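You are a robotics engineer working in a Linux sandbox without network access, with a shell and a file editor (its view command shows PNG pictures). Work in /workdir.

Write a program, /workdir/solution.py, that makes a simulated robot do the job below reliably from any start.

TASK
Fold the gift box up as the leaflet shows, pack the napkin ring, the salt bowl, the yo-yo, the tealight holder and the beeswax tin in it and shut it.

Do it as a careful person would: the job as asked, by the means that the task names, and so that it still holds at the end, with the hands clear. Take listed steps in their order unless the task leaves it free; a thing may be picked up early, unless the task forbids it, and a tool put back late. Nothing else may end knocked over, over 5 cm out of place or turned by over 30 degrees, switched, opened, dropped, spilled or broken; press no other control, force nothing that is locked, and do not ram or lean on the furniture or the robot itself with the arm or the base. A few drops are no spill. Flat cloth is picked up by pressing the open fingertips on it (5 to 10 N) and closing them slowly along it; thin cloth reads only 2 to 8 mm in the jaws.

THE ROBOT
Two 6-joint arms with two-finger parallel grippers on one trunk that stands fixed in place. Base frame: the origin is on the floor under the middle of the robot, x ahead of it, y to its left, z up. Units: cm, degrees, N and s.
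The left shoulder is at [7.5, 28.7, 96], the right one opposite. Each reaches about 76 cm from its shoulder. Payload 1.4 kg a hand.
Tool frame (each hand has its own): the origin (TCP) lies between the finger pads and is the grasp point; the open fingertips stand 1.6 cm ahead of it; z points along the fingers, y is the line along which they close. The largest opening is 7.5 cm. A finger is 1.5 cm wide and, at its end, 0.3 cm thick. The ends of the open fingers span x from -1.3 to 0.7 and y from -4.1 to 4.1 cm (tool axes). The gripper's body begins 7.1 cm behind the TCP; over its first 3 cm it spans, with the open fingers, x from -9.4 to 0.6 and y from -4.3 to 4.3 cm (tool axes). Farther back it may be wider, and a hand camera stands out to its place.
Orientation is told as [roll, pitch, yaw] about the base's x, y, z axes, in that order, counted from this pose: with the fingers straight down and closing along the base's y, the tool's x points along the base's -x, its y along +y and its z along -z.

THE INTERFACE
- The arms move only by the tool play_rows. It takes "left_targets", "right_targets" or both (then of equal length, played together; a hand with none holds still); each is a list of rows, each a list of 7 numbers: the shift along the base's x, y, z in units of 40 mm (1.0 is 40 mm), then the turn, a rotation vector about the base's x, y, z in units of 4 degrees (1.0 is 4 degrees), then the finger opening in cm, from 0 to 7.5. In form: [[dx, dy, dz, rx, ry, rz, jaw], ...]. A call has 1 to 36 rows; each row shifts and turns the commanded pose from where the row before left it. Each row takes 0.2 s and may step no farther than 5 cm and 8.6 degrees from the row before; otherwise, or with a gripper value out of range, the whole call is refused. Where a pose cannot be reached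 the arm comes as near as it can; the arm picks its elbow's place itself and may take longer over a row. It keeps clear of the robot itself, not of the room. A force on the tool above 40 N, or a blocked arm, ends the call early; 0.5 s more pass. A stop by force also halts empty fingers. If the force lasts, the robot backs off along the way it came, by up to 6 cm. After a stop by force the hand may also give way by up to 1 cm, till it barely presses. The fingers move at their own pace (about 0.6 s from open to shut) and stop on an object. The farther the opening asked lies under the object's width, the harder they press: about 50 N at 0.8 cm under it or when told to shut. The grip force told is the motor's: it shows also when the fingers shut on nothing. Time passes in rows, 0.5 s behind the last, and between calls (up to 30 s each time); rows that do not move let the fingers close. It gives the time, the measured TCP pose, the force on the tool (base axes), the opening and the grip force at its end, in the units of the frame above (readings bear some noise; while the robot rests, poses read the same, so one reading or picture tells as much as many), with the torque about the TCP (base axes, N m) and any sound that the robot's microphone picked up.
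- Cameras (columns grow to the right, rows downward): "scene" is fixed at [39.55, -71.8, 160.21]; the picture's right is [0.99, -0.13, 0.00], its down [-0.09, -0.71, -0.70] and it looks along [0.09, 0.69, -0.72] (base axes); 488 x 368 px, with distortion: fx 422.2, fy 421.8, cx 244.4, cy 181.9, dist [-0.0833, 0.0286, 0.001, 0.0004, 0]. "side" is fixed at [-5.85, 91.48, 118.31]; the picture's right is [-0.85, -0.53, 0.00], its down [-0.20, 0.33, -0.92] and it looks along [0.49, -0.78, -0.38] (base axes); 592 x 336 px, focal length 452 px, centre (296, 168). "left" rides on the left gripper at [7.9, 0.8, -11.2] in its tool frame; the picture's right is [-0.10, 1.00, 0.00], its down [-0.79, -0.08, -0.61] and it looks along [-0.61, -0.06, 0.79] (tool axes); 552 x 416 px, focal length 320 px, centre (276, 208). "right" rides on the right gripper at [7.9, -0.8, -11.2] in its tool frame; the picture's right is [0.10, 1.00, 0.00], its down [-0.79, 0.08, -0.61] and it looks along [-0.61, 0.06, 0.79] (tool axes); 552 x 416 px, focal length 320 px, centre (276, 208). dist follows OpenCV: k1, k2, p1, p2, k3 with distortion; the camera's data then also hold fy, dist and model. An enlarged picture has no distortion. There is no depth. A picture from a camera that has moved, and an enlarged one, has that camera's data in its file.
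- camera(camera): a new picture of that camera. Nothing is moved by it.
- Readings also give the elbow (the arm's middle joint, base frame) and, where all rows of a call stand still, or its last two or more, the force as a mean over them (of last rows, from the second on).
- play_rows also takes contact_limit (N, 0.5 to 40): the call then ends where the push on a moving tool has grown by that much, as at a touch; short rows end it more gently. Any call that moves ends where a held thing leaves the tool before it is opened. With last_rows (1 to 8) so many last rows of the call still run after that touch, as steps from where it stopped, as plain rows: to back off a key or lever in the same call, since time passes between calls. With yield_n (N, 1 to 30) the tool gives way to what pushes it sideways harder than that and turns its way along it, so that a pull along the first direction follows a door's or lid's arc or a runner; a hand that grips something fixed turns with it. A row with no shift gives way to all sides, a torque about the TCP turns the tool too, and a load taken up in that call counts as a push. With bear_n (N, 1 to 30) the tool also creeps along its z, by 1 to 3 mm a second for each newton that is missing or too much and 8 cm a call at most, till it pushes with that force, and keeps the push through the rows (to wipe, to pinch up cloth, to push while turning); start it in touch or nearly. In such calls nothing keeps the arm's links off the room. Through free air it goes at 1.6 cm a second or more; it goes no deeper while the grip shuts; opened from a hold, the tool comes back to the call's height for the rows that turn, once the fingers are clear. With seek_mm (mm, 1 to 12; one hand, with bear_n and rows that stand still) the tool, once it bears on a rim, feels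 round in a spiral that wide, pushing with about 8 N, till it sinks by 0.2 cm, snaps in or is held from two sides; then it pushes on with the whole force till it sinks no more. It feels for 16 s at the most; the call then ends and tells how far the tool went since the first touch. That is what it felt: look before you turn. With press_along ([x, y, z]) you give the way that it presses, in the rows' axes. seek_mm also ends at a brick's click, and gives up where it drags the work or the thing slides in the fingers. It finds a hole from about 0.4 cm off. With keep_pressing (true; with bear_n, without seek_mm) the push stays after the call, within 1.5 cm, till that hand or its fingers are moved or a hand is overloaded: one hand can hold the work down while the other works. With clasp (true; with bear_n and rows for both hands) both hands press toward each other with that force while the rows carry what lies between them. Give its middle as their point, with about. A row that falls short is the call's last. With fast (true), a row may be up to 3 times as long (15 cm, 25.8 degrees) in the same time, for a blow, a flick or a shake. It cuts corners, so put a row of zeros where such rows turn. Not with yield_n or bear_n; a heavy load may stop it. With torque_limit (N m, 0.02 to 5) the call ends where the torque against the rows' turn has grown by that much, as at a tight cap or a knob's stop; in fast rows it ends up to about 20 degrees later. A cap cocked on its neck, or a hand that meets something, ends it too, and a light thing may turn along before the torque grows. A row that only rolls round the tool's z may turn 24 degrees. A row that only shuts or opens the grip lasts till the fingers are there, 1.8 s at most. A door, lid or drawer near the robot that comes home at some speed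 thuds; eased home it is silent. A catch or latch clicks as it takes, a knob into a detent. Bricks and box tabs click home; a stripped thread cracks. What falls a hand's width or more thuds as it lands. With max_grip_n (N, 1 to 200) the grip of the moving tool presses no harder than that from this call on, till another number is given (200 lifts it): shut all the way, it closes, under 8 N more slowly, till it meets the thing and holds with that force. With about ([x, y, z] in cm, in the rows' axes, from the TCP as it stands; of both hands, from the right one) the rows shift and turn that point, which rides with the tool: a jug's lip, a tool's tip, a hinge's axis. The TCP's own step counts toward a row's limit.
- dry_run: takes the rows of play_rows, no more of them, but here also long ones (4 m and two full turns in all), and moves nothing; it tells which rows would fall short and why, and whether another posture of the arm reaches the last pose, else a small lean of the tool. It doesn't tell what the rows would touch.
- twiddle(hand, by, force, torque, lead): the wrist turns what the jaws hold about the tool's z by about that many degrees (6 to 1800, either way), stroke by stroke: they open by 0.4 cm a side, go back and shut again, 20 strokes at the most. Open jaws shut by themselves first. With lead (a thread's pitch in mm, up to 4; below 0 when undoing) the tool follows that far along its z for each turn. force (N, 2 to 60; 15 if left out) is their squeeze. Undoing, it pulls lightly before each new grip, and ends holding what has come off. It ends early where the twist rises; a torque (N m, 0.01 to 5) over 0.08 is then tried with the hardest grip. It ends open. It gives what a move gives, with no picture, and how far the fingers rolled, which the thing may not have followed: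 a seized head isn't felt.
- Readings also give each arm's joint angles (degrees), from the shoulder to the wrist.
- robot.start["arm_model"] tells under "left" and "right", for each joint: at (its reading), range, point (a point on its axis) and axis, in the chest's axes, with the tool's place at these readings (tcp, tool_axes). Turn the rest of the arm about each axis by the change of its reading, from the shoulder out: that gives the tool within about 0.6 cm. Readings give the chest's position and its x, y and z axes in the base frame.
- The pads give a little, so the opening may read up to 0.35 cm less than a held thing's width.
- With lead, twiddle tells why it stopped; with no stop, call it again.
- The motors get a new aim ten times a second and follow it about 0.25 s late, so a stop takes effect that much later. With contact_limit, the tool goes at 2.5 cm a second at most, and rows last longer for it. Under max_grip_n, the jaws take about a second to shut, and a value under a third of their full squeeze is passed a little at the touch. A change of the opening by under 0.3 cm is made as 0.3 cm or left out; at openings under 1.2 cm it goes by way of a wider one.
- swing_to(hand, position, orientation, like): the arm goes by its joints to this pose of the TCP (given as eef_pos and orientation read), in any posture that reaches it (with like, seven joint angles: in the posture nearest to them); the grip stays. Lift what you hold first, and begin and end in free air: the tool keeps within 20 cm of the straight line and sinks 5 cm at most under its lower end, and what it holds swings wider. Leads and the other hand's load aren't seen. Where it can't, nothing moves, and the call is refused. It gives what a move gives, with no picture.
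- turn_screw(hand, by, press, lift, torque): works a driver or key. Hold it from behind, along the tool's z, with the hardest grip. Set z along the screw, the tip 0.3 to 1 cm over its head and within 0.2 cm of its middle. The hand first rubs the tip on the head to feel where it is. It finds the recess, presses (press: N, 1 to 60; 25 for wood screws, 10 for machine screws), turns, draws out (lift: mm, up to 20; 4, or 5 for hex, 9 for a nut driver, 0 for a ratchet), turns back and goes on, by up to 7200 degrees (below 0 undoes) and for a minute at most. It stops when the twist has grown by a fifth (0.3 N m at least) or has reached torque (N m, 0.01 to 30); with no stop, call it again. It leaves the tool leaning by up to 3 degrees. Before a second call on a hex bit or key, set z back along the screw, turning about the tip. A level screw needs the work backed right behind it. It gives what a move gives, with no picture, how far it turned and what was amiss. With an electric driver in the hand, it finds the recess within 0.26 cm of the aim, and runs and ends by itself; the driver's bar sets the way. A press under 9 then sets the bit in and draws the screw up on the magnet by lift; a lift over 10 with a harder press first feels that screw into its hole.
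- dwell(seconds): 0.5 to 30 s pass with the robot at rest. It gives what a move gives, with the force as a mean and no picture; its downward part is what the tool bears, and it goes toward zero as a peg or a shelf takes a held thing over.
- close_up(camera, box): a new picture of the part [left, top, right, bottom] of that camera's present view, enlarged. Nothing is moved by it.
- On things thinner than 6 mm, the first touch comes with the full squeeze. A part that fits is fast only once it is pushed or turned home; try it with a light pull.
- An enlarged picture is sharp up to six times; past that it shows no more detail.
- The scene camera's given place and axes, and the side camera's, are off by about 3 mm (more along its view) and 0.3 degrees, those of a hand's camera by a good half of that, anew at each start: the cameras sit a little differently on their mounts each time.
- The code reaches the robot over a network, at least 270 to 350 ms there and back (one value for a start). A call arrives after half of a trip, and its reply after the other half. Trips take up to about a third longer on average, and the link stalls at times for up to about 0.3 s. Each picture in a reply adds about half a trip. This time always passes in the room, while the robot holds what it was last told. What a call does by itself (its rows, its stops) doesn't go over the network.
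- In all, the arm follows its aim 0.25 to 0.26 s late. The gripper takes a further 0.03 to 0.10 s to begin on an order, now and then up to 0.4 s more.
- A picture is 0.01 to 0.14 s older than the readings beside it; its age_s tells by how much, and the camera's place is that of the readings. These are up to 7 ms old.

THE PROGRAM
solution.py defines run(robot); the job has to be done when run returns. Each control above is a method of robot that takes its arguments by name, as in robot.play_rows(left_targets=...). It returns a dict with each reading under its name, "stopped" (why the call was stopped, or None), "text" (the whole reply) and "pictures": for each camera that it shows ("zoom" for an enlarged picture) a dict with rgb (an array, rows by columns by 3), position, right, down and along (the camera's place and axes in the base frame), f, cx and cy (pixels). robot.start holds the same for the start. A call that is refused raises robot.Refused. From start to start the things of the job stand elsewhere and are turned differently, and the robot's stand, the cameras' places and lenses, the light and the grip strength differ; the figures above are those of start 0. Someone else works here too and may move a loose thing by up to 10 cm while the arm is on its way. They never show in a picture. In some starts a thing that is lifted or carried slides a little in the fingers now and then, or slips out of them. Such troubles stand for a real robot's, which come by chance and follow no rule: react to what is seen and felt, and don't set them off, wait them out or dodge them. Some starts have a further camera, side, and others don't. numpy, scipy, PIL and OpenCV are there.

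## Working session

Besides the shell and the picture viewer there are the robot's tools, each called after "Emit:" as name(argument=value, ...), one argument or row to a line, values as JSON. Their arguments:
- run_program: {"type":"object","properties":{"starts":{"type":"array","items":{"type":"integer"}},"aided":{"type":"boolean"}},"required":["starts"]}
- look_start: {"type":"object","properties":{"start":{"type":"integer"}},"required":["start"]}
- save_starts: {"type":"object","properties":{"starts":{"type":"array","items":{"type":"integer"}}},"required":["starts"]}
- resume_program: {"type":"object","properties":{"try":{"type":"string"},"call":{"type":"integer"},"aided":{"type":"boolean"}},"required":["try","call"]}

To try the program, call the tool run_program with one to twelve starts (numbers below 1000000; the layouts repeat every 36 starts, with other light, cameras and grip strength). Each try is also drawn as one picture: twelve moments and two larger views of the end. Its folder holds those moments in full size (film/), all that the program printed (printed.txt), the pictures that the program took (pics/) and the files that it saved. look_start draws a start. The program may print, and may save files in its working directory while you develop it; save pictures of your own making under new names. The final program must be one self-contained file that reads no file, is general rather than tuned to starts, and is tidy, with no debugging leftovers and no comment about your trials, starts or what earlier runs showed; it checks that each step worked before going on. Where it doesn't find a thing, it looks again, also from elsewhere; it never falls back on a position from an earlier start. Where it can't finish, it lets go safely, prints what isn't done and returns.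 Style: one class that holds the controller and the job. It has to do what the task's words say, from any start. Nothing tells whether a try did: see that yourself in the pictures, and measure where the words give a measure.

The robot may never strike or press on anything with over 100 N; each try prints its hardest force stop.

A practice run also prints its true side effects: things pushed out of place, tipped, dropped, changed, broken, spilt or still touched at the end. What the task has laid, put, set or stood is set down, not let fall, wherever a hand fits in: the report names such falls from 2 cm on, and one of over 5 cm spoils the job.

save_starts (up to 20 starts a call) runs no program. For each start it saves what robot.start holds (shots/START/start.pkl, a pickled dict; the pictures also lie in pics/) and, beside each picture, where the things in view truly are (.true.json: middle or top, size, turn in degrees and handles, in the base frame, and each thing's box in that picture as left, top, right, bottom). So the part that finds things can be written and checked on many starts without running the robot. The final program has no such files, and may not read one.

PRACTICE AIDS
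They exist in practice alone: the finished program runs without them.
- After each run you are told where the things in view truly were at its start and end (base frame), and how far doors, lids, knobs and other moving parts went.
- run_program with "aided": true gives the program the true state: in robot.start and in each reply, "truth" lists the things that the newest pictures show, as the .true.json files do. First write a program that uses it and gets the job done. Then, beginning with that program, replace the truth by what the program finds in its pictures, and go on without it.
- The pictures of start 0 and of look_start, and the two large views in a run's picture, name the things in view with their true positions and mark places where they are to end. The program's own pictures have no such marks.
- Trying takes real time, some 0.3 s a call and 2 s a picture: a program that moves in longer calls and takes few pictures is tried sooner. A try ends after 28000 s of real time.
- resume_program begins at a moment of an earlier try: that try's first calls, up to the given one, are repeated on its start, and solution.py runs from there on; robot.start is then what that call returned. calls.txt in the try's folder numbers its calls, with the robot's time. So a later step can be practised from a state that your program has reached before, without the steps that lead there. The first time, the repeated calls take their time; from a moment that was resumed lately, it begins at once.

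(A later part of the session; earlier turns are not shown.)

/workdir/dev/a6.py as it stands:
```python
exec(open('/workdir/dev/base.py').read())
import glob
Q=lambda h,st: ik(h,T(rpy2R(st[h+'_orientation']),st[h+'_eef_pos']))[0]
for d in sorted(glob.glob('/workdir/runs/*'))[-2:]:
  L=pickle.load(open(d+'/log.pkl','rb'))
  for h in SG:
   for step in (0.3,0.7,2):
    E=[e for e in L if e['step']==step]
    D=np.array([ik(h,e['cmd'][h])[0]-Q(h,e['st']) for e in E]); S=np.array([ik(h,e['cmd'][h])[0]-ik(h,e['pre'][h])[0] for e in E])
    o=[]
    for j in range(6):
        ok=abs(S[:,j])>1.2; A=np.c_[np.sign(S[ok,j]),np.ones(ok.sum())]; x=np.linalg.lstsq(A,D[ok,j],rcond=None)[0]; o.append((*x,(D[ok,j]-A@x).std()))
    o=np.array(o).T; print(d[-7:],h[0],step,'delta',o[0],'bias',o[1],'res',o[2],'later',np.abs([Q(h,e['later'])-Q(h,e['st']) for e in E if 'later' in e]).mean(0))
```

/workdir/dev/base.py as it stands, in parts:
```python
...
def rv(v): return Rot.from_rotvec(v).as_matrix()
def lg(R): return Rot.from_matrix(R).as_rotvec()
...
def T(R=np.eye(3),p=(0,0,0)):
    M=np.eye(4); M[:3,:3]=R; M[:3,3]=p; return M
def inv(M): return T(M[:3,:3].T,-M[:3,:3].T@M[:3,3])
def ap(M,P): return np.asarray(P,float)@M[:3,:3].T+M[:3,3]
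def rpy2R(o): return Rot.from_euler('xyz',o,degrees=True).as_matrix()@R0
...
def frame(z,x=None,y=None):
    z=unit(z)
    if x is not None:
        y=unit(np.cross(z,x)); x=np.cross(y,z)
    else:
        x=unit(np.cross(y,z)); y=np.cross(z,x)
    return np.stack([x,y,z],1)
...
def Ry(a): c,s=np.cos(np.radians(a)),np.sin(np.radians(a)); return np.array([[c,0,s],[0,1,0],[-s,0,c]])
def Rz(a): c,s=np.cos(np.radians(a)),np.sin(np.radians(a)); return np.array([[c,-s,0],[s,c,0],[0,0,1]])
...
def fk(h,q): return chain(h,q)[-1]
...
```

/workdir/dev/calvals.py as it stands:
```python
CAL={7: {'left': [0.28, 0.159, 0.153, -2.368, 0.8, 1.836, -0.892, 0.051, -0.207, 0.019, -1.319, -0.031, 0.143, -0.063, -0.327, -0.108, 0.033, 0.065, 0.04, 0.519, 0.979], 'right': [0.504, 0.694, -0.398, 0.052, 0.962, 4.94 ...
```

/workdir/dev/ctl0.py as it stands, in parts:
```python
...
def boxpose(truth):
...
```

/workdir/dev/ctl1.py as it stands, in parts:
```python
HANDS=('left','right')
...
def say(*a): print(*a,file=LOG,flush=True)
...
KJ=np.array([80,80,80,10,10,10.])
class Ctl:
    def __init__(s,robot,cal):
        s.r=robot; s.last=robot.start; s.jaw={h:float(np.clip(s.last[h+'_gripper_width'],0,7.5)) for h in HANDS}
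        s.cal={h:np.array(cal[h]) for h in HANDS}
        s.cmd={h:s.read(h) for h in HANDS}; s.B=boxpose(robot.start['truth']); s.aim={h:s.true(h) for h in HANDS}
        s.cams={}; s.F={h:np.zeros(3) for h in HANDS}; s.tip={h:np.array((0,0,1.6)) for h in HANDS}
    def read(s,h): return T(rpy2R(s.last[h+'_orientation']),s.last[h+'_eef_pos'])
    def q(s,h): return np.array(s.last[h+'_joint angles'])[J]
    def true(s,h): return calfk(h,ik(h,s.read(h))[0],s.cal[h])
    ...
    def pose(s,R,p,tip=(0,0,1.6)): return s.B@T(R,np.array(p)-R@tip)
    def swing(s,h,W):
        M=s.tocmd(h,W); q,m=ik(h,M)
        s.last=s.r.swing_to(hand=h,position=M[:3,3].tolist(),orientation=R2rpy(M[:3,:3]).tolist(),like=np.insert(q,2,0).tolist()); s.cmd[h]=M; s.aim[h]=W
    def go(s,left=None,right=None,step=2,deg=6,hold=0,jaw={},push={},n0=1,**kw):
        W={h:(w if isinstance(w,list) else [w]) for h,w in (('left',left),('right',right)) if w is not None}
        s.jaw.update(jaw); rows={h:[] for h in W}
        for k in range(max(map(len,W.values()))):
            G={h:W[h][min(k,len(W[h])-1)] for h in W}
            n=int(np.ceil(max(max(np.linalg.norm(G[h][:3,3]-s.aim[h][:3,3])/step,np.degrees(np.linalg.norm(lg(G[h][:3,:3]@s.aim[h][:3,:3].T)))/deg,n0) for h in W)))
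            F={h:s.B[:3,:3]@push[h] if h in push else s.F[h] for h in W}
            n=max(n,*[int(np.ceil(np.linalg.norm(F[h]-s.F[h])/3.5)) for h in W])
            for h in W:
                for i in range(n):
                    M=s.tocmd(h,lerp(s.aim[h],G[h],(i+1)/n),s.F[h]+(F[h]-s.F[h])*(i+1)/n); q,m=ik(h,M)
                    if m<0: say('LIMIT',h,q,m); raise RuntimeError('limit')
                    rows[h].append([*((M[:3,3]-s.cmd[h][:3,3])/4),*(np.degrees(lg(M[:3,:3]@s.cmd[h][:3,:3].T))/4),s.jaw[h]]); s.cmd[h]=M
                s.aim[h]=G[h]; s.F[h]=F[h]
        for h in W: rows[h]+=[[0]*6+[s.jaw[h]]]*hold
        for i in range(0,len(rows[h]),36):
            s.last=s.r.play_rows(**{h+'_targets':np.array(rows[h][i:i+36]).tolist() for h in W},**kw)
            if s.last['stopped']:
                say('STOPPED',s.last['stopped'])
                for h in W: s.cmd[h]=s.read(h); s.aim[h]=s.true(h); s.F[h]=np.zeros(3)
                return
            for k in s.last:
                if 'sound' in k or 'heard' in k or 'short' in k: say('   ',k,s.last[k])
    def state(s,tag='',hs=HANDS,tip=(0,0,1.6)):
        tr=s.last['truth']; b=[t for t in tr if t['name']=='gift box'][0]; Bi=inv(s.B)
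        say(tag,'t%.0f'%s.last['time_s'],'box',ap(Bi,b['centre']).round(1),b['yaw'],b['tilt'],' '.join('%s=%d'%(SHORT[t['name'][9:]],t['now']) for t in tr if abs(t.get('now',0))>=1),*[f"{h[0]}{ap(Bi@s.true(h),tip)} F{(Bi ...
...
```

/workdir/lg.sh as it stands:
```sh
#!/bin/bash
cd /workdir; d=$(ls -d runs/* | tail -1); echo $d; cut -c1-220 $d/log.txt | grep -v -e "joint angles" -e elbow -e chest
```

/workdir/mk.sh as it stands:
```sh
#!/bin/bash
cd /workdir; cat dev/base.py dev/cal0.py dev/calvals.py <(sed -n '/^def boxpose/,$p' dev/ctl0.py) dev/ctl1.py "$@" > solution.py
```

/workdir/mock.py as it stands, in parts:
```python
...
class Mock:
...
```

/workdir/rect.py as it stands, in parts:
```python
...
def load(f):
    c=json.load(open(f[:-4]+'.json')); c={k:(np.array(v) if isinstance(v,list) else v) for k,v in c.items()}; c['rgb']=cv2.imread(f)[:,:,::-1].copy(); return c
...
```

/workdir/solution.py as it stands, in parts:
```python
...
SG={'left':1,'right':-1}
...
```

```bash
cd /workdir && cat $(ls -d runs/* | tail -1)/log.txt; python3 dev/a6.py
```

```text
left hand would fall short: row 17, 18, 19, 20, 21, 22, 23, 24, 25, 26, 27, 28, 29, 30 (row 17: the arm would meet the robot's body; short by 1.0 cm and 0.0 degrees; no clear posture reaches the last pose from here)
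left hand would fall short: row 23, 24, 25, 26, 27, 28, 29, 30 (row 23: the arm would meet the other arm; short by 0.4 cm and 0.0 degrees; no clear posture reaches the last pose from here; it does with the tool turned by [-21.0, -19.0, 10.0] degrees about the base axes)
_start1 l 0.3 delta [0.18 0.37 0.19 0.16 0.21 0.15] bias [-0.38 -0.06 -0.24  0.41 -0.18 -0.37] res [0.09 0.29 0.31 0.27 0.12 0.19] later [0.02 0.03 0.02 0.03 0.01 0.03]
_start1 l 0.7 delta [0.26 0.34 0.27 0.21 0.26 0.21] bias [-0.34 -0.88  0.56  0.58 -0.07 -0.37] res [0.1  0.12 0.24 0.14 0.18 0.23] later [0.04 0.04 0.03 0.04 0.01 0.04]
_start1 l 2 delta [0.16 0.39 0.23 0.17 0.26 0.18] bias [-0.49 -1.06  0.72  0.64 -0.14 -0.53] res [0.11 0.15 0.22 0.23 0.15 0.14] later [0.02 0.02 0.05 0.06 0.03 0.03]
_start1 r 0.3 delta [0.19 0.31 0.25 0.24 0.26 0.31] bias [-0.23 -0.31 -0.18  0.69 -0.09 -0.38] res [0.32 0.15 0.26 0.51 0.15 0.44] later [0.02 0.02 0.03 0.04 0.03 0.03]
_start1 r 0.7 delta [0.18 0.38 0.3  0.26 0.23 0.27] bias [-0.71 -0.33 -0.56  1.39 -0.2  -0.99] res [0.09 0.16 0.22 0.19 0.14 0.14] later [0.03 0.05 0.07 0.08 0.07 0.04]
_start1 r 2 delta [0.14 0.39 0.29 0.17 0.24 0.24] bias [-0.67 -0.28 -0.68  1.5  -0.25 -0.9 ] res [0.09 0.17 0.22 0.18 0.13 0.16] later [0.05 0.05 0.11 0.07 0.05 0.08]
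_start7 l 0.3 delta [0.17 0.34 0.23 0.3  0.27 0.3 ] bias [-0.42 -0.12 -0.16  0.31 -0.16 -0.43] res [0.12 0.34 0.33 0.29 0.1  0.19] later [0.   0.02 0.04 0.04 0.01 0.01]
_start7 l 0.7 delta [0.19 0.38 0.35 0.21 0.2  0.27] bias [-0.35 -0.88  0.65  0.49 -0.15 -0.35] res [0.13 0.18 0.2  0.19 0.14 0.25] later [0.06 0.05 0.04 0.04 0.04 0.04]
_start7 l 2 delta [0.18 0.35 0.32 0.22 0.23 0.28] bias [-0.45 -0.94  0.67  0.66 -0.13 -0.47] res [0.12 0.21 0.3  0.27 0.14 0.15] later [0.01 0.02 0.03 0.04 0.01 0.02]
_start7 r 0.3 delta [0.15 0.3  0.18 0.19 0.25 0.23] bias [-0.22 -0.3  -0.17  0.71 -0.13 -0.36] res [0.26 0.17 0.25 0.47 0.14 0.43] later [0.05 0.02 0.03 0.03 0.01 0.02]
_start7 r 0.7 delta [0.16 0.27 0.17 0.23 0.24 0.22] bias [-0.74 -0.23 -0.67  1.5  -0.29 -0.99] res [0.09 0.17 0.28 0.24 0.14 0.2 ] later [0.03 0.02 0.05 0.06 0.03 0.04]
_start7 r 2 delta [0.16 0.38 0.33 0.15 0.31 0.26] bias [-0.71 -0.22 -0.69  1.47 -0.18 -0.93] res [0.14 0.22 0.22 0.2  0.14 0.13] later [0.03 0.04 0.05 0.06 0.04 0.05]
```

```bash
cd /workdir && sed -n 3,5p runs/026_start7/calls.txt | cut -c1-400; cat > dev/a8.py <<'E'
exec(open('/workdir/dev/base.py').read())
L=pickle.load(open('/workdir/runs/026_start7/log.pkl','rb'))
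h='right'
for e in L[:27]:
    st=e['st']; M=T(rpy2R(st[h+'_orientation']),st[h+'_eef_pos']); C=e['cmd'][h]; P=e['pre'][h]
    print('err',C[:3,3]-M[:3,3],np.degrees(lg(C[:3,:3]@M[:3,:3].T)),'move',C[:3,3]-P[:3,3],np.degrees(lg(C[:3,:3]@P[:3,:3].T)),st['time_s'])
E
python3 dev/a8.py
```

```text
3 5.8 s play_rows
4 7.6 s dwell
5 10.5 s play_rows
err [-0.09 -0.    0.13] [-0.18 -0.16  0.12] move [-2.36  1.34  0.22] [-0.84  1.12  0.67] 5.8
err [ 0.07 -0.08  0.36] [ 0.04 -0.55  0.01] move [ 1.27 -1.38  2.22] [-0.48 -1.54 -0.63] 10.5
err [-0.02  0.01  0.07] [ 0.15  0.63 -0.18] move [ 2.55  0.56 -0.37] [ 1.15  4.04 -1.92] 13.5
err [-0.01 -0.01  0.18] [-0.11 -0.35  0.03] move [-1.42 -0.46 -0.79] [-1.05 -3.7   0.29] 16.2
err [-0.05  0.17  0.02] [ 0.03  0.2  -0.19] move [ 1.78  1.82 -1.41] [ 0.39  1.64 -0.2 ] 20.1
err [-0.13 -0.11  0.19] [ 0.01 -0.   -0.  ] move [ 0.53 -3.66  0.01] [-0.04 -1.29  3.06] 23.8
err [-0.   -0.06  0.27] [-0.11 -0.36 -0.26] move [-3.68  3.22 -1.3 ] [-1.63 -0.31 -1.98] 30.0
err [-0.14 -0.12  0.24] [0.24 0.16 0.17] move [-1.13 -2.63  0.99] [3.29 1.55 1.13] 33.4
err [-0.02  0.17  0.11] [ 0.32 -0.05  0.09] move [ 1.65  1.4  -1.11] [ 0.72 -1.75  0.68] 36.4
err [0.03 0.1  0.46] [ 0.15 -0.12 -0.1 ] move [0.41 0.6  1.32] [-0.    0.31 -1.1 ] 40.1
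err [-0.04 -0.17  0.3 ] [ 0.01 -0.15  0.07] move [-0.57 -1.69  0.63] [-3.23 -2.24  0.92] 42.8
err [ 0.12 -0.09  0.06] [ 0.05  0.02 -0.1 ] move [ 0.86 -0.54 -2.27] [ 0.07  2.17 -2.94] 48.0
err [-0.08 -0.01  0.25] [-0.04  0.44  0.16] move [ 1.88 -0.47  3.01] [-0.33  1.32  0.89] 51.5
err [-0.15 -0.03  0.3 ] [ 0.17 -0.13  0.17] move [-2.68  1.36  1.06] [2.07 0.17 0.6 ] 55.1
err [-0.13 -0.15 -0.03] [-0.33  0.52  0.22] move [ 0.86  2.93 -3.25] [ 0.28 -1.52  0.72] 59.0
err [-0.04 -0.21  0.24] [0.23 0.38 0.04] move [ 1.59 -1.89  0.31] [ 4.64  1.45 -2.27] 62.7
err [-0.11 -0.1   0.19] [-0.22 -0.15  0.26] move [-0.03  0.06  2.56] [-7.61  0.47  2.38] 68.1
err [-0.01 -0.12  0.32] [ 0.51 -0.38  0.08] move [-1.44 -0.07 -4.18] [ 5.91 -3.56 -0.85] 72.1
err [-0.05 -0.4   0.33] [-0.17  0.    0.54] move [-1.24 -2.32  0.05] [-3.17  1.1   1.76] 76.2
err [-0.02 -0.38  0.19] [-0.07  0.32  0.06] move [ 3.29 -0.66  0.35] [ 0.53 -0.2  -4.75] 80.1
err [ 0.09 -0.32  0.62] [ 0.03 -0.14  0.36] move [-1.56  0.17  1.56] [-3.27  3.93  2.46] 84.4
err [-0.04 -0.15  0.51] [ 0.33 -0.17  0.52] move [-1.5  -0.08  2.04] [ 1.92 -4.65  1.18] 89.0
err [-0.06 -0.22  0.28] [0.24 0.31 0.29] move [-1.16  4.57 -0.99] [ 0.91  3.26 -1.6 ] 93.0
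err [-0.03 -0.33  0.25] [0.32 0.48 0.3 ] move [ 4.21 -1.38  0.31] [ 1.11 -0.31  0.73] 96.9
err [-0.01 -0.46  0.52] [ 0.28 -0.28  0.34] move [-3.78 -1.94 -0.73] [ 0.61 -1.25  2.05] 101.0
err [ 0.12 -0.33  0.27] [0.02 0.09 0.12] move [ 1.91  1.78 -1.47] [-2.49 -1.38 -1.1 ] 102.8
err [ 0.04 -0.44  0.41] [ 0.28 -0.14 -0.06] move [-2.84 -1.28 -0.98] [ 0.16  1.12 -2.62] 107.2
```

```bash
cd /workdir && cat > dev/a8.py <<'E'
import sys
src=open('/workdir/mock.py').read().split("os.makedirs")[0]; exec(src)
os.chdir('/tmp/mock')
calls=[]
class M2(Mock):
    def play_rows(s,**k): calls.append(k); return Mock.play_rows(s,**k)
    def dry_run(s,**k): return {'text':''}
runpy.run_path('/workdir/solution.py')['run'](M2(7))
L=pickle.load(open('/workdir/runs/026_start7/log.pkl','rb'))
for h in SG:
    err=np.array([e['cmd'][h][:3,3]-e['st'][h+'_eef_pos'] for e in L])
    for name,f in dict(none=lambda r:r,r2=lambda r:np.round(r,2),r3=lambda r:np.round(r,3),mm1=lambda r:np.round(r*40,1)/40,mm0=lambda r:np.round(r*40)/40).items():
        d=np.cumsum([(np.array(c[h+'_targets'])[:,:3]-f(np.array(c[h+'_targets'])[:,:3])).sum(0)*4 for c in calls[:75]],0)
        print(h,name,(err-d).mean(0),(err-d).std(0))
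E
python3 dev/a8.py
```

```text
left none [-0.19  0.28  0.18] [0.24 0.15 0.18]
left r2 [0.09 0.11 1.28] [0.18 0.36 0.43]
left r3 [-0.32  0.36  0.2 ] [0.26 0.16 0.18]
left mm1 [ 0.01 -0.03 -0.  ] [0.13 0.1  0.16]
left mm0 [1.32 2.65 2.13] [0.56 0.96 1.11]
right none [ 0.05 -0.3   0.34] [0.1  0.17 0.15]
right r2 [ 0.28 -0.11  1.45] [0.23 0.2  0.58]
right r3 [ 0.02 -0.35  0.47] [0.1  0.18 0.18]
right mm1 [0.03 0.01 0.02] [0.08 0.1  0.13]
right mm0 [-2.36  0.87  0.26] [0.68 0.85 0.8 ]
```

```bash
cd /workdir
python3 - <<'E'
p='/workdir/dev/ctl1.py'; t=open(p).read()
t=t.replace("""rows[h].append([*((M[:3,3]-s.cmd[h][:3,3])/4),*(np.degrees(lg(M[:3,:3]@s.cmd[h][:3,:3].T))/4),s.jaw[h]]); s.cmd[h]=M""",
"""s.way[h]=np.clip(s.way[h]+(q-s.qd.get(h,q))/0.08,-1,1); s.qd[h]=q; M=fk(h,q+LAG*s.way[h])
                    d=np.round(M[:3,3]-s.cmd[h][:3,3],2); w=np.round(np.degrees(lg(M[:3,:3]@s.cmd[h][:3,:3].T)),1)
                    rows[h].append([*(d/4),*(w/4),s.jaw[h]]); s.cmd[h]=T(rv(np.radians(w))@s.cmd[h][:3,:3],s.cmd[h][:3,3]+d)""")
t=t.replace("class Ctl:","LAG=np.array([.17,.36,.27,.21,.24,.24])\nclass Ctl:")
t=t.replace("s.cams={};","s.cams={}; s.qd={}; s.way={h:np.zeros(6) for h in HANDS};")
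open(p,'w').write(t)
E
cat > dev/e11.py <<'E'
def run(robot):
    s=Ctl(robot,CAL[7])
    Rl=frame((0,0,-1),x=(0,1,0))  # tool y = +box x
    PL=lambda roll,xi,z,w: s.pose(Ry(roll)@Rl,(xi,8,z),(0,w/2,1.75))
    def RP(lean): return Rz(25)@Ry(-lean)@frame((0,0,-1),x=(0,-1,0))   # tool y = -box x : finger +y is outer/lower
    tip=s.tip['right']=(0,1.35,1.55); s.tip['left']=(0,3.5,1.75)
    P=lambda lean,x,z,y=-8: s.pose(RP(lean),(x,y,z),tip)
    def ang(): return [t['now'] for t in s.last['truth'] if t['name']=='gift box left side'][0]
    st=lambda t: s.state(t+' %.1f'%ang(),('right',),tip)
    s.swing('left',PL(0,-7.1,8,7.5)); s.swing('right',P(45,-16,8))
    s.go(left=PL(-3,-7.1,1.5,7.5),right=P(45,-15.3,1.5),jaw={'right':2.5},hold=1)
    s.go(left=PL(-3,-7.1,0.1,7.5),right=P(45,-15.3,-0.3),step=0.4); st('down'); z0=ap(inv(s.B)@s.true('right'),tip)[2]
    s.go(left=PL(-3,-7.1,0.3,7.5),right=P(45,-15.3,z0+0.5),push={'left':(0,0,-10)})
    s.go(right=P(45,-14.8,z0+0.15),step=0.3); st('hover')
    s.go(left=PL(-3,-7.1,0.3,6.7),jaw={'left':0},hold=3,max_grip_n=6); st('closed')
    s.go(left=PL(4,-7.1,0.3,6.7)); st('rolled')
    s.go(right=P(45,-13.3,z0+0.15),step=0.4); st('in')
    s.go(right=P(45,-12.5,1),step=0.4); st('in')
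    s.go(left=PL(4,-6.8,0.3,7.5),jaw={'left':7.5}); st('open')
    Rh=frame((0,0,-1),x=(-1,0,0))
    s.go(left=PL(4,-6.8,5,7.5),push={'left':(0,0,0)}); s.tip['left']=(0,0,1.75); s.go(left=s.pose(Rh,(5,-2,4))); st('moved')
    s.go(left=s.pose(Rh,(5,-2,1.5))); s.go(left=s.pose(Rh,(5,-2,0.1)),step=0.5); s.go(left=s.pose(Rh,(5,-2,0.3)),push={'left':(0,0,-14)})
    if ang()<5: return
    s.B=boxpose(s.last['truth'])
    a0=10
    for a in (20,30,45,70,90,105,120,140):
        r=3.7
        arc=lambda a: P(min(45,max(110-a,25)),-9.15-r*np.cos(np.radians(a))-0.2*np.sin(np.radians(a)),r*np.sin(np.radians(a))+0.1,-6)
        s.go(right=[arc(b) for b in np.linspace(a0,a,5)],step=0.7,hold=4); st('bend %d'%a); say('          ',s.B[:3,:3].T@s.last['right_mean force'])
        a0=max(a-75,5)
        s.go(right=[arc(b) for b in np.linspace(a,a0,3)]+([P(45,-15,0.5,-6)] if 25<a<80 else []),step=0.7,hold=2); st('   free')
    s.last=robot.dwell(seconds=30); st('later')
E
./mk.sh dev/e11.py && python3 mock.py 7
```

```text
mock ok 16 calls
```

Emit:
run_program(
  starts=[7],
  aided=true,
)

```text
start 7: the program ran to its end; ended at 27 s after 16 calls; force stops 0; side effects: gift box is still touched; picture: runs/027_start7/film.png
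truly, at the start (base frame, cm): gift box middle [42.7, 7.7, 74.1], turned 23.0 degrees; napkin ring middle [27.1, -15.5, 75.2], turned 51.0 degrees; gift box inside top [42.7, 7.9, 74.3], turned 23.0 degrees; salt bowl middle [35.4, -21.7, 75.2], turned -157.0 degrees; yo-yo middle [56.1, -23.1, 75.2], turned 11.0 degrees; tealight holder middle [25.9, -23.5, 75.2], turned -94.0 degrees; beeswax tin middle [42.2, -41.3, 75.0], turned 75.0 degrees; gift box left side middle [32.1, 3.1, 74.1], turned to 0.0 degrees (shut 90.0, open 0.0); gift box left front ear middle [37.0, -8.1, 74.1], turned to -0.0 degrees (shut 90.0, open 0.0); gift box left back ear middle [27.3, 14.2, 74.1], turned to 0.0 degrees (shut 90.0, open 0.0); gift box front wall middle [47.6, -3.4, 74.1], turned to -0.0 degrees (shut 90.0, open 0.0); gift box back wall middle [37.9, 18.8, 74.1], turned to -0.0 degrees (shut 90.0, open 0.0); gift box wall top middle [48.7, -6.0, 74.1], turned to -0.0 degrees (shut 90.0, open 0.0); gift box inner wall middle [49.8, -8.5, 74.1], turned to 0.0 degrees (shut 90.0, open 0.0); gift box left lid wing middle [23.5, 25.6, 74.1], turned to 0.0 degrees (shut 90.0, open 0.0); gift box right side middle [53.4, 12.3, 74.1], turned to 0.0 degrees (shut 90.0, open 0.0)
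truly, at the end (base frame, cm): gift box middle [43.4, 8.2, 74.1], turned 25.0 degrees; napkin ring middle [27.1, -15.5, 75.2], turned 51.0 degrees; gift box inside top [43.3, 8.3, 74.3], turned 25.0 degrees; salt bowl middle [35.4, -21.7, 75.2], turned -157.0 degrees; yo-yo middle [56.1, -23.1, 75.2], turned 11.0 degrees; tealight holder middle [25.9, -23.5, 75.2], turned -94.0 degrees; beeswax tin middle [42.2, -41.3, 75.0], turned 75.0 degrees; gift box left front ear middle [38.0, -7.8, 74.2], turned to -0.0 degrees (shut 90.0, open 0.0); gift box right side middle [53.9, 13.1, 74.2], turned to 0.9 degrees (shut 90.0, open 0.0); gift box left side middle [32.8, 3.3, 74.2], turned to 1.1 degrees (shut 90.0, open 0.0); gift box front wall middle [48.5, -2.8, 74.2], turned to 0.0 degrees (shut 90.0, open 0.0); gift box right front ear middle [59.1, 2.0, 74.2], turned to 0.0 degrees (shut 90.0, open 0.0); gift box wall top middle [49.7, -5.3, 74.2], turned to -0.0 degrees (shut 90.0, open 0.0); gift box back wall middle [38.2, 19.2, 74.1], turned to 0.0 degrees (shut 90.0, open 0.0); gift box right back ear middle [48.8, 24.0, 74.2], turned to 1.1 degrees (shut 90.0, open 0.0); gift box inner wall middle [50.8, -7.8, 74.2], turned to -0.0 degrees (shut 90.0, open 0.0)
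truly, parts that move: gift box left side turns from 90 (shut) to 0 (open) degrees: 0 at the start, 0 to 9.4 on the way, 1.1 at the end; gift box left front ear turns from 90 (shut) to 0 (open) degrees: -0 at the start, -0 to -0 on the way, -0 at the end; gift box left back ear turns from 90 (shut) to 0 (open) degrees: 0 at the start, 0 to 0.9 on the way, 0.9 at the end; gift box front wall turns from 90 (shut) to 0 (open) degrees: -0 at the start, -0 to -0 on the way, 0 at the end; gift box back wall turns from 90 (shut) to 0 (open) degrees: -0 at the start, -0 to 1 on the way, 0 at the end; gift box wall top turns from 90 (shut) to 0 (open) degrees: -0 at the start, -0 to -0 on the way, -0 at the end; gift box inner wall turns from 90 (shut) to 0 (open) degrees: 0 at the start, 0 to 0 on the way, -0 at the end; gift box left lid wing turns from 90 (shut) to 0 (open) degrees: 0 at the start, 0 to 0 on the way, 0 at the end
```

```bash
cd /workdir && ./lg.sh
```

```text
runs/027_start7
down 0.0 t7 box [-0.   0.   0.1] 23.0 0  r[-15.14  -7.89   0.28] F[-8.1 -2.2  9.9]
hover 0.0 t10 box [-0.   0.   0.1] 23.0 0  r[-14.66  -7.94   0.5 ] F[-0.2  0.1  1.1]
closed 0.3 t11 box [-0.1  0.   0.1] 23.0 0  r[-14.61  -7.95   0.53] F[ 0.2 -0.4  1.3]
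rolled 9.4 t12 box [-0.1  0.   0.1] 23.0 0 LS=9 r[-14.61  -7.95   0.53] F[-1.  -0.3  1.3]
in 9.3 t14 box [-0.   0.   0.1] 23.0 0 LS=9 r[-13.79  -8.1    0.29] F[-4.7 -0.4  4.4]
in 9.3 t16 box [-0.   0.   0.2] 23.0 0 LS=9 r[-13.72  -8.14   0.36] F[-5.9 -0.3  2.6]
open 5.8 t17 box [0.1 0.1 0.2] 24.0 0 LS=5 r[-13.71  -8.15   0.36] F[-2.5  0.8 -1.1]
moved 2.1 t23 box [0.7 0.2 0.4] 25.0 1 LS=2 BW=1 RBE=1 r[-13.26  -8.09   0.6 ] F[-1.7 -0.1  0.7]
```

```bash
cd /workdir && python3 - <<'E'
p='/workdir/dev/e11.py'; t=open(p).read()
t=t.replace("""    s.go(right=P(45,-12.5,1),step=0.4); st('in')
    s.go(left=PL(4,-6.8,0.3,7.5),jaw={'left':7.5}); st('open')
""","""    s.go(left=PL(4,-6.8,0.3,7.5),jaw={'left':7.5}); st('open')
    for x,z in ((-13.3,1),(-13.2,1.6),(-13,2.2),(-12.8,2.8)):
        s.go(right=P(45,x,z),step=0.4,hold=4); st('up'); say('          ',s.B[:3,:3].T@s.last['right_mean force'])
""")
t=t.replace("a0=10\n    for a in (20,30,45","a0=25\n    for a in (30,45")
open(p,'w').write(t)
E
./mk.sh dev/e11.py && python3 mock.py 7
```

```text
mock ok 19 calls
```

Emit:
run_program(
  starts=[7],
  aided=true,
)

```text
start 7: the program ran to its end; ended at 34 s after 19 calls; force stops 0; side effects: gift box is still touched; picture: runs/028_start7/film.png
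truly, at the start (base frame, cm): gift box middle [42.7, 7.7, 74.1], turned 23.0 degrees; napkin ring middle [27.1, -15.5, 75.2], turned 51.0 degrees; gift box inside top [42.7, 7.9, 74.3], turned 23.0 degrees; salt bowl middle [35.4, -21.7, 75.2], turned -157.0 degrees; yo-yo middle [56.1, -23.1, 75.2], turned 11.0 degrees; tealight holder middle [25.9, -23.5, 75.2], turned -94.0 degrees; beeswax tin middle [42.2, -41.3, 75.0], turned 75.0 degrees; gift box left side middle [32.1, 3.1, 74.1], turned to 0.0 degrees (shut 90.0, open 0.0); gift box left front ear middle [37.0, -8.1, 74.1], turned to -0.0 degrees (shut 90.0, open 0.0); gift box left back ear middle [27.3, 14.2, 74.1], turned to 0.0 degrees (shut 90.0, open 0.0); gift box front wall middle [47.6, -3.4, 74.1], turned to -0.0 degrees (shut 90.0, open 0.0); gift box back wall middle [37.9, 18.8, 74.1], turned to -0.0 degrees (shut 90.0, open 0.0); gift box wall top middle [48.7, -6.0, 74.1], turned to -0.0 degrees (shut 90.0, open 0.0); gift box inner wall middle [49.8, -8.5, 74.1], turned to 0.0 degrees (shut 90.0, open 0.0); gift box left lid wing middle [23.5, 25.6, 74.1], turned to 0.0 degrees (shut 90.0, open 0.0); gift box right side middle [53.4, 12.3, 74.1], turned to 0.0 degrees (shut 90.0, open 0.0)
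truly, at the end (base frame, cm): gift box middle [42.8, 7.8, 74.1], turned 24.0 degrees; napkin ring middle [27.1, -15.5, 75.2], turned 51.0 degrees; gift box inside top [42.7, 7.9, 74.3], turned 24.0 degrees; salt bowl middle [35.4, -21.7, 75.2], turned -157.0 degrees; yo-yo middle [56.1, -23.1, 75.2], turned 11.0 degrees; tealight holder middle [25.9, -23.5, 75.2], turned -94.0 degrees; beeswax tin middle [42.2, -41.3, 75.0], turned 75.0 degrees; gift box left front ear middle [37.1, -8.1, 74.2], turned to -0.0 degrees (shut 90.0, open 0.0); gift box right side middle [53.4, 12.4, 74.2], turned to 0.0 degrees (shut 90.0, open 0.0); gift box left side middle [32.2, 3.1, 74.2], turned to 1.0 degrees (shut 90.0, open 0.0); gift box front wall middle [47.7, -3.3, 74.2], turned to 0.0 degrees (shut 90.0, open 0.0); gift box right front ear middle [58.4, 1.2, 74.2], turned to -0.0 degrees (shut 90.0, open 0.0); gift box wall top middle [48.8, -5.9, 74.2], turned to -0.0 degrees (shut 90.0, open 0.0); gift box back wall middle [37.9, 18.9, 74.1], turned to 0.0 degrees (shut 90.0, open 0.0); gift box right back ear middle [48.6, 23.5, 74.2], turned to 0.4 degrees (shut 90.0, open 0.0); gift box inner wall middle [49.9, -8.4, 74.2], turned to -0.0 degrees (shut 90.0, open 0.0)
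truly, parts that move: gift box left side turns from 90 (shut) to 0 (open) degrees: 0 at the start, 0 to 9.2 on the way, 1 at the end; gift box left front ear turns from 90 (shut) to 0 (open) degrees: -0 at the start, -0 to -0 on the way, -0 at the end; gift box left back ear turns from 90 (shut) to 0 (open) degrees: 0 at the start, 0 to 0 on the way, 0 at the end; gift box front wall turns from 90 (shut) to 0 (open) degrees: -0 at the start, -0 to -0 on the way, 0 at the end; gift box back wall turns from 90 (shut) to 0 (open) degrees: -0 at the start, -0 to 0.4 on the way, 0 at the end; gift box wall top turns from 90 (shut) to 0 (open) degrees: -0 at the start, -0 to -0 on the way, -0 at the end; gift box inner wall turns from 90 (shut) to 0 (open) degrees: 0 at the start, 0 to 0 on the way, -0 at the end; gift box left lid wing turns from 90 (shut) to 0 (open) degrees: 0 at the start, 0 to 0 on the way, 0 at the end
```

```bash
cd /workdir && ./lg.sh
```

```text
runs/028_start7
down 0.0 t7 box [-0.   0.   0.1] 23.0 0  r[-15.1   -7.94   0.28] F[-8.8 -2.2 10.9]
hover 0.0 t10 box [-0.   0.   0.1] 23.0 0  r[-14.75  -7.94   0.43] F[-0.1  0.3  0.4]
closed 0.0 t11 box [-0.2 -0.   0.1] 23.0 0  r[-14.75  -7.95   0.43] F[-0.6 -0.2  0.3]
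rolled 9.2 t12 box [-0.2 -0.   0.1] 23.0 0 LS=9 r[-14.75  -7.95   0.43] F[-0.4 -0.   0.8]
in 9.2 t14 box [-0.1  0.   0.1] 23.0 0 LS=9 r[-13.81  -8.07   0.29] F[-4.9 -1.3  4. ]
open 5.3 t16 box [0.1 0.1 0.2] 24.0 0 LS=5 r[-13.79  -8.07   0.29] F[-4.5  0.1  3.3]
up 4.0 t18 box [0.1 0.1 0.2] 24.0 0 LS=4 r[-14.04  -8.19   0.39] F[-0.9  0.3 -1.5]
           [-0.04  0.9  -2.75]
up 1.0 t20 box [0.1 0.1 0.1] 24.0 0 LS=1 r[-13.3   -7.86   1.53] F[-0.1  0.2 -0.6]
           [-0.16  0.39 -0.73]
up 1.0 t22 box [0.1 0.1 0.1] 24.0 0 LS=1 r[-12.94  -7.93   2.23] F[-0.9  0.   0.3]
           [-0.66  0.03 -1.17]
up 1.0 t24 box [0.1 0.1 0.1] 24.0 0 LS=1 r[-12.73  -7.92   2.87] F[-0.4  0.7 -1.1]
           [-0.19  0.43 -1.07]
moved 1.0 t30 box [0.1 0.1 0.2] 24.0 0 LS=1 r[-12.71  -7.91   2.88] F[-0.5  0.2  0.1]
```

```bash
cd /workdir && cat > dev/e14.py <<'E'
def run(robot):
    s=Ctl(robot,CAL[7]); h='left'
    Rl=frame((0,0,-1),x=(0,1,0))  # tool y = +box x
    PL=lambda roll,xi,z,w: s.pose(Ry(roll)@Rl,(xi,5,z),(0,w/2,1.75))
    s.tip['left']=(0,3.5,1.75)
    def ang(): return [t['now'] for t in s.last['truth'] if t['name']=='gift box left side'][0]
    def st(t):
        w=s.last[h+'_gripper_width']; M=inv(s.B)@s.true(h); b=s.last['truth'][0]
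        say(t,'ang',ang(),ap(inv(s.B),b['centre']).round(1),b['tilt'],'w',w,s.last[h+'_gripper_force'],'roll %.1f'%np.degrees(np.arcsin(-M[2,1])),ap(M,(0,w/2,1.75)).round(2),ap(M,(0,-w/2,1.75)).round(2),s.B[:3,:3].T@s.last['left_contact_force'])
    s.swing('left',PL(0,-7.1,8,7.5))
    for F,N in ((6,12),(12,18),(20,25)):
        s.B=boxpose(s.last['truth'])
        s.go(left=PL(-3,-7.1,1.5,7.5),jaw={h:7.5},hold=1)
        s.go(left=PL(-3,-7.1,0.1,7.5),step=0.4)
        s.go(left=PL(-4,-7.1,0.3,7.5),push={'left':(0,0,-6)})
        s.go(left=PL(-4,-7.1,0.3,6.7),jaw={'left':0},hold=3,max_grip_n=6); 
        s.go(left=PL(-4,-7.1,0.3,6.7),push={'left':(0,0,-N)})
        s.go(left=PL(-4,-7.1,0.3,6.7),jaw={'left':0},hold=1,max_grip_n=F); st('closed %d'%F)
        for r in range(0,31,3):
            s.go(left=PL(r,-7.1,0.3,s.last[h+'_gripper_width'])); st('  rolled')
            if s.last[h+'_gripper_width']<5.6: break
        s.go(left=s.aim[h],jaw={'left':7.5},hold=1)
        s.go(left=PL(-3,-7.1,0.3,7.5),push={'left':(0,0,0)}); s.go(left=PL(-3,-6,4,7.5),step=0.7); st('free')
        if ang()>15: break
E
./mk.sh dev/e14.py && python3 mock.py 7
```

```text
mock ok 31 calls
```

Emit:
run_program(
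  starts=[7],
  aided=true,
)

```text
start 7: the program ran to its end; ended at 61 s after 40 calls; force stops 0; side effects: none; picture: runs/029_start7/film.png
truly, at the start (base frame, cm): gift box middle [42.7, 7.7, 74.1], turned 23.0 degrees; napkin ring middle [27.1, -15.5, 75.2], turned 51.0 degrees; gift box inside top [42.7, 7.9, 74.3], turned 23.0 degrees; salt bowl middle [35.4, -21.7, 75.2], turned -157.0 degrees; yo-yo middle [56.1, -23.1, 75.2], turned 11.0 degrees; tealight holder middle [25.9, -23.5, 75.2], turned -94.0 degrees; beeswax tin middle [42.2, -41.3, 75.0], turned 75.0 degrees; gift box left side middle [32.1, 3.1, 74.1], turned to 0.0 degrees (shut 90.0, open 0.0); gift box left front ear middle [37.0, -8.1, 74.1], turned to -0.0 degrees (shut 90.0, open 0.0); gift box left back ear middle [27.3, 14.2, 74.1], turned to 0.0 degrees (shut 90.0, open 0.0); gift box front wall middle [47.6, -3.4, 74.1], turned to -0.0 degrees (shut 90.0, open 0.0); gift box back wall middle [37.9, 18.8, 74.1], turned to -0.0 degrees (shut 90.0, open 0.0); gift box wall top middle [48.7, -6.0, 74.1], turned to -0.0 degrees (shut 90.0, open 0.0); gift box inner wall middle [49.8, -8.5, 74.1], turned to 0.0 degrees (shut 90.0, open 0.0); gift box left lid wing middle [23.5, 25.6, 74.1], turned to 0.0 degrees (shut 90.0, open 0.0); gift box right side middle [53.4, 12.3, 74.1], turned to 0.0 degrees (shut 90.0, open 0.0)
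truly, at the end (base frame, cm): gift box middle [43.1, 7.8, 74.2], turned 23.0 degrees; napkin ring middle [27.1, -15.5, 75.2], turned 51.0 degrees; gift box inside top [43.0, 8.0, 74.3], turned 23.0 degrees; salt bowl middle [35.4, -21.7, 75.2], turned -157.0 degrees; yo-yo middle [56.1, -23.1, 75.2], turned 11.0 degrees; tealight holder middle [25.9, -23.5, 75.2], turned -94.0 degrees; beeswax tin middle [42.2, -41.3, 75.0], turned 75.0 degrees; gift box left side middle [32.4, 3.3, 74.5], turned to 7.1 degrees (shut 90.0, open 0.0); gift box left back ear middle [27.7, 14.4, 74.5], turned to 0.0 degrees (shut 90.0, open 0.0); gift box back wall middle [38.3, 19.0, 74.1], turned to -0.0 degrees (shut 90.0, open 0.0); gift box left front ear middle [37.2, -8.0, 74.5], turned to -0.0 degrees (shut 90.0, open 0.0); gift box left lid wing middle [23.9, 25.8, 74.2], turned to 0.0 degrees (shut 90.0, open 0.0); gift box front wall middle [47.8, -3.3, 74.2], turned to 0.0 degrees (shut 90.0, open 0.0); gift box lid middle [33.8, 29.7, 74.1], turned to 0.0 degrees (shut 90.0, open 0.0); gift box wall top middle [48.9, -5.9, 74.2], turned to 0.0 degrees (shut 90.0, open 0.0); gift box right side middle [53.8, 12.4, 74.2], turned to 0.0 degrees (shut 90.0, open 0.0)
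truly, parts that move: gift box left side turns from 90 (shut) to 0 (open) degrees: 0 at the start, 0 to 20 on the way, 7.1 at the end; gift box left front ear turns from 90 (shut) to 0 (open) degrees: -0 at the start, -0 to -0 on the way, -0 at the end; gift box left back ear turns from 90 (shut) to 0 (open) degrees: 0 at the start, 0 to 0 on the way, 0 at the end; gift box front wall turns from 90 (shut) to 0 (open) degrees: -0 at the start, -0 to -0 on the way, 0 at the end; gift box back wall turns from 90 (shut) to 0 (open) degrees: -0 at the start, -0 to -0 on the way, -0 at the end; gift box wall top turns from 90 (shut) to 0 (open) degrees: -0 at the start, -0 to -0 on the way, 0 at the end; gift box inner wall turns from 90 (shut) to 0 (open) degrees: 0 at the start, 0 to 0 on the way, 0 at the end; gift box left lid wing turns from 90 (shut) to 0 (open) degrees: 0 at the start, 0 to 0 on the way, 0 at the end
```

```bash
cd /workdir && ./lg.sh
```

```text
runs/029_start7
closed 6 ang 0.3 [ 0.  -0.   0.1] 0 w 6.16 5.1 roll -2.2 [-7.9   5.14  0.21] [-14.05   5.13  -0.03] [-1.18  0.29 13.5 ]
  rolled ang 4.8 [ 0.  -0.   0.1] 0 w 6.13 4.4 roll 1.3 [-7.86  5.16  0.24] [-13.99   5.14   0.38] [-2.65  1.69 11.7 ]
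  rolled ang 8.1 [ 0.  -0.   0.1] 0 w 5.97 7.3 roll 4.3 [-7.96  5.13  0.27] [-13.91   5.11   0.71] [-2.6   0.03 12.2 ]
  rolled ang 12.2 [ 0.  -0.   0.1] 0 w 5.94 6.3 roll 7.5 [-7.9   5.1   0.28] [-13.79   5.09   1.06] [-3.38  1.24 11.5 ]
  rolled ang 13.4 [ 0.  -0.   0.1] 0 w 5.94 7.1 roll 10.4 [-7.87  5.11  0.26] [-13.71   5.08   1.33] [-4.    0.31 12.2 ]
  rolled ang 0.1 [-0.1 -0.1  0.1] 0 w 4.13 0.1 roll 12.6 [-8.18  5.02  0.3 ] [-12.21   5.03   1.2 ] [-0.51  1.09 11.6 ]
free ang 0.0 [ 0.  -0.   0.2] 0 w 7.51 0.0 roll -2.6 [-6.    4.96  3.92] [-13.5    4.93   3.57] [ 0.25  1.09 -0.5 ]
closed 12 ang 0.1 [-0.2 -0.   0.1] 0 w 6.24 14.5 roll -2.2 [-7.99  5.08  0.19] [-14.22   5.07  -0.06] [-1.29 -0.21 20.5 ]
  rolled ang 4.9 [-0.2 -0.   0.1] 0 w 6.21 13.5 roll 1.4 [-7.95  5.07  0.2 ] [-14.16   5.07   0.35] [-3.65  1.13 16.9 ]
  rolled ang 9.0 [-0.2 -0.   0.1] 0 w 6.21 13.2 roll 4.5 [-7.9   5.05  0.21] [-14.1    5.04   0.7 ] [-2.89  0.37 19.  ]
  rolled ang 12.2 [-0.1 -0.1  0.1] 0 w 6.18 12.1 roll 6.9 [-7.87  5.01  0.23] [-14.     5.01   0.98] [-3.29  1.96 17.8 ]
  rolled ang 16.1 [-0.1 -0.1  0.1] 0 w 6.16 9.5 roll 9.9 [-7.85  5.03  0.23] [-13.92   5.02   1.29] [-2.44  1.16 18.1 ]
  rolled ang 20.0 [-0.1 -0.1  0.1] 0 w 6.13 8.3 roll 12.9 [-7.83  5.    0.25] [-13.8    5.     1.61] [-3.37  0.25 17.2 ]
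  rolled ang 5.5 [-0.1 -0.1  0.1] 0 w 4.16 0.1 roll 15.6 [-8.12  4.97  0.26] [-12.13   4.99   1.38] [-2.09  1.22 18.  ]
free ang 5.5 [ 0.1 -0.   0.2] 0 w 7.48 0.1 roll -2.4 [-6.06  4.95  3.99] [-13.53   4.92   3.67] [ 0.56  0.3  -0.4 ]
closed 20 ang 6.6 [0.1 0.1 0.1] 0 w 5.62 16.6 roll -2.2 [-8.34  5.17  0.14] [-13.95   5.17  -0.07] [-0.76 -1.52 26.3 ]
  rolled ang 12.3 [0.1 0.1 0.1] 0 w 5.59 16.4 roll 2.6 [-8.25  5.16  0.17] [-13.84   5.15   0.42] [-2.8   0.33 25.7 ]
free ang 7.1 [0.2 0.  0.2] 0 w 7.48 0.1 roll -3.0 [-5.92  5.    4.01] [-13.39   4.99   3.63] [-0.45  0.73 -0.6 ]
```

```bash
cd /workdir
python3 - <<'E'
p='/workdir/dev/e14.py'; t=open(p).read()
t=t[:t.index("    for F,N in")]+"""    for F,N,r1 in ((16,20,21),(10,15,30),(10,15,30),(10,15,30),(10,15,30),(10,15,30),(10,15,30)):
        s.B=boxpose(s.last['truth']); a0=ang(); xi=-7.1 if a0<20 else -7.9
        s.go(left=PL(-3,xi,1.5,7.5),jaw={h:7.5},hold=1)
        s.go(left=PL(-3,xi,0.1,7.5),step=0.4)
        s.go(left=PL(-4,xi,0.3,7.5),push={'left':(0,0,-6)})
        w=xi+9.15+4.9*np.cos(np.radians(a0+3))
        if a0>20:
            s.go(left=PL(1,xi,0.3,7.5))
            for ww in np.arange(7,w+0.5,-0.5): s.go(left=PL(1,xi,0.3,ww),jaw={h:ww},max_grip_n=15)
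        r0=-4 if a0<=20 else 1
        s.go(left=PL(r0,xi,0.3,w),jaw={'left':1.5},hold=3,max_grip_n=6); 
        s.go(left=PL(r0,xi,0.3,w),push={'left':(0,0,-N)})
        s.go(left=PL(r0,xi,0.3,w),hold=1,max_grip_n=F); st('closed %d'%F)
        for r in np.linspace(r0,r1,4)[1:]:
            s.go(left=PL(r,xi-0.4,0.3,s.last[h+'_gripper_width']),deg=3); st('  rolled')
        s.go(left=s.aim[h],jaw={'left':min(7.5,s.last[h+'_gripper_width']+1)},hold=1)
        w=s.jaw[h]
        for r,ww in zip(np.linspace(r1,2,4),np.linspace(w,7.5,4)): s.go(left=PL(r,xi,0.3,ww),jaw={h:ww},push={'left':(0,0,-4)})
        s.go(left=PL(0,xi,0.3,7.5),push={'left':(0,0,0)}); s.go(left=PL(0,xi,2,7.5),step=0.7); st('free')
        s.last=robot.dwell(seconds=10); say('later',ang())
        if ang()>85: break
"""
open(p,'w').write(t)
E
./mk.sh dev/e14.py && python3 mock.py 7
```

```text
mock ok 120 calls
```

Emit:
run_program(
  starts=[7],
  aided=true,
)

```text
start 7: the program ran to its end; ended at 261 s after 132 calls; force stops 0; side effects: none; picture: runs/030_start7/film.png
truly, at the start (base frame, cm): gift box middle [42.7, 7.7, 74.1], turned 23.0 degrees; napkin ring middle [27.1, -15.5, 75.2], turned 51.0 degrees; gift box inside top [42.7, 7.9, 74.3], turned 23.0 degrees; salt bowl middle [35.4, -21.7, 75.2], turned -157.0 degrees; yo-yo middle [56.1, -23.1, 75.2], turned 11.0 degrees; tealight holder middle [25.9, -23.5, 75.2], turned -94.0 degrees; beeswax tin middle [42.2, -41.3, 75.0], turned 75.0 degrees; gift box left side middle [32.1, 3.1, 74.1], turned to 0.0 degrees (shut 90.0, open 0.0); gift box left front ear middle [37.0, -8.1, 74.1], turned to -0.0 degrees (shut 90.0, open 0.0); gift box left back ear middle [27.3, 14.2, 74.1], turned to 0.0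 degrees (shut 90.0, open 0.0); gift box front wall middle [47.6, -3.4, 74.1], turned to -0.0 degrees (shut 90.0, open 0.0); gift box back wall middle [37.9, 18.8, 74.1], turned to -0.0 degrees (shut 90.0, open 0.0); gift box wall top middle [48.7, -6.0, 74.1], turned to -0.0 degrees (shut 90.0, open 0.0); gift box inner wall middle [49.8, -8.5, 74.1], turned to 0.0 degrees (shut 90.0, open 0.0); gift box left lid wing middle [23.5, 25.6, 74.1], turned to 0.0 degrees (shut 90.0, open 0.0); gift box right side middle [53.4, 12.3, 74.1], turned to 0.0 degrees (shut 90.0, open 0.0)
truly, at the end (base frame, cm): gift box middle [47.2, 9.8, 74.2], turned 24.0 degrees; napkin ring middle [27.1, -15.5, 75.2], turned 51.0 degrees; gift box inside top [47.2, 10.0, 74.3], turned 24.0 degrees; salt bowl middle [35.4, -21.7, 75.2], turned -157.0 degrees; yo-yo middle [56.1, -23.1, 75.2], turned 11.0 degrees; tealight holder middle [25.9, -23.5, 75.2], turned -94.0 degrees; beeswax tin middle [42.2, -41.3, 75.0], turned 75.0 degrees; gift box left side middle [36.9, 5.1, 75.3], turned to 27.4 degrees (shut 90.0, open 0.0); gift box left back ear middle [31.9, 16.1, 75.3], turned to 0.0 degrees (shut 90.0, open 0.0); gift box back wall middle [42.2, 20.9, 74.1], turned to -0.0 degrees (shut 90.0, open 0.0); gift box left front ear middle [41.9, -6.0, 75.3], turned to -0.0 degrees (shut 90.0, open 0.0); gift box left lid wing middle [27.6, 27.4, 74.2], turned to 0.0 degrees (shut 90.0, open 0.0); gift box front wall middle [52.2, -1.3, 74.2], turned to 0.1 degrees (shut 90.0, open 0.0); gift box lid middle [37.5, 31.4, 74.1], turned to 0.0 degrees (shut 90.0, open 0.0); gift box wall top middle [53.4, -3.8, 74.2], turned to -0.0 degrees (shut 90.0, open 0.0); gift box right side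 middle [57.8, 14.6, 74.2], turned to 0.0 degrees (shut 90.0, open 0.0)
truly, parts that move: gift box left side turns from 90 (shut) to 0 (open) degrees: 0 at the start, 0 to 56.9 on the way, 27.4 at the end; gift box left front ear turns from 90 (shut) to 0 (open) degrees: -0 at the start, -0 to -0 on the way, -0 at the end; gift box left back ear turns from 90 (shut) to 0 (open) degrees: 0 at the start, 0 to 0 on the way, 0 at the end; gift box front wall turns from 90 (shut) to 0 (open) degrees: -0 at the start, -0 to 0.1 on the way, 0.1 at the end; gift box back wall turns from 90 (shut) to 0 (open) degrees: -0 at the start, -0 to 0.1 on the way, -0 at the end; gift box wall top turns from 90 (shut) to 0 (open) degrees: -0 at the start, -0 to -0 on the way, -0 at the end; gift box inner wall turns from 90 (shut) to 0 (open) degrees: 0 at the start, 0 to 0 on the way, 0 at the end; gift box left lid wing turns from 90 (shut) to 0 (open) degrees: 0 at the start, 0 to 0 on the way, 0 at the end
```

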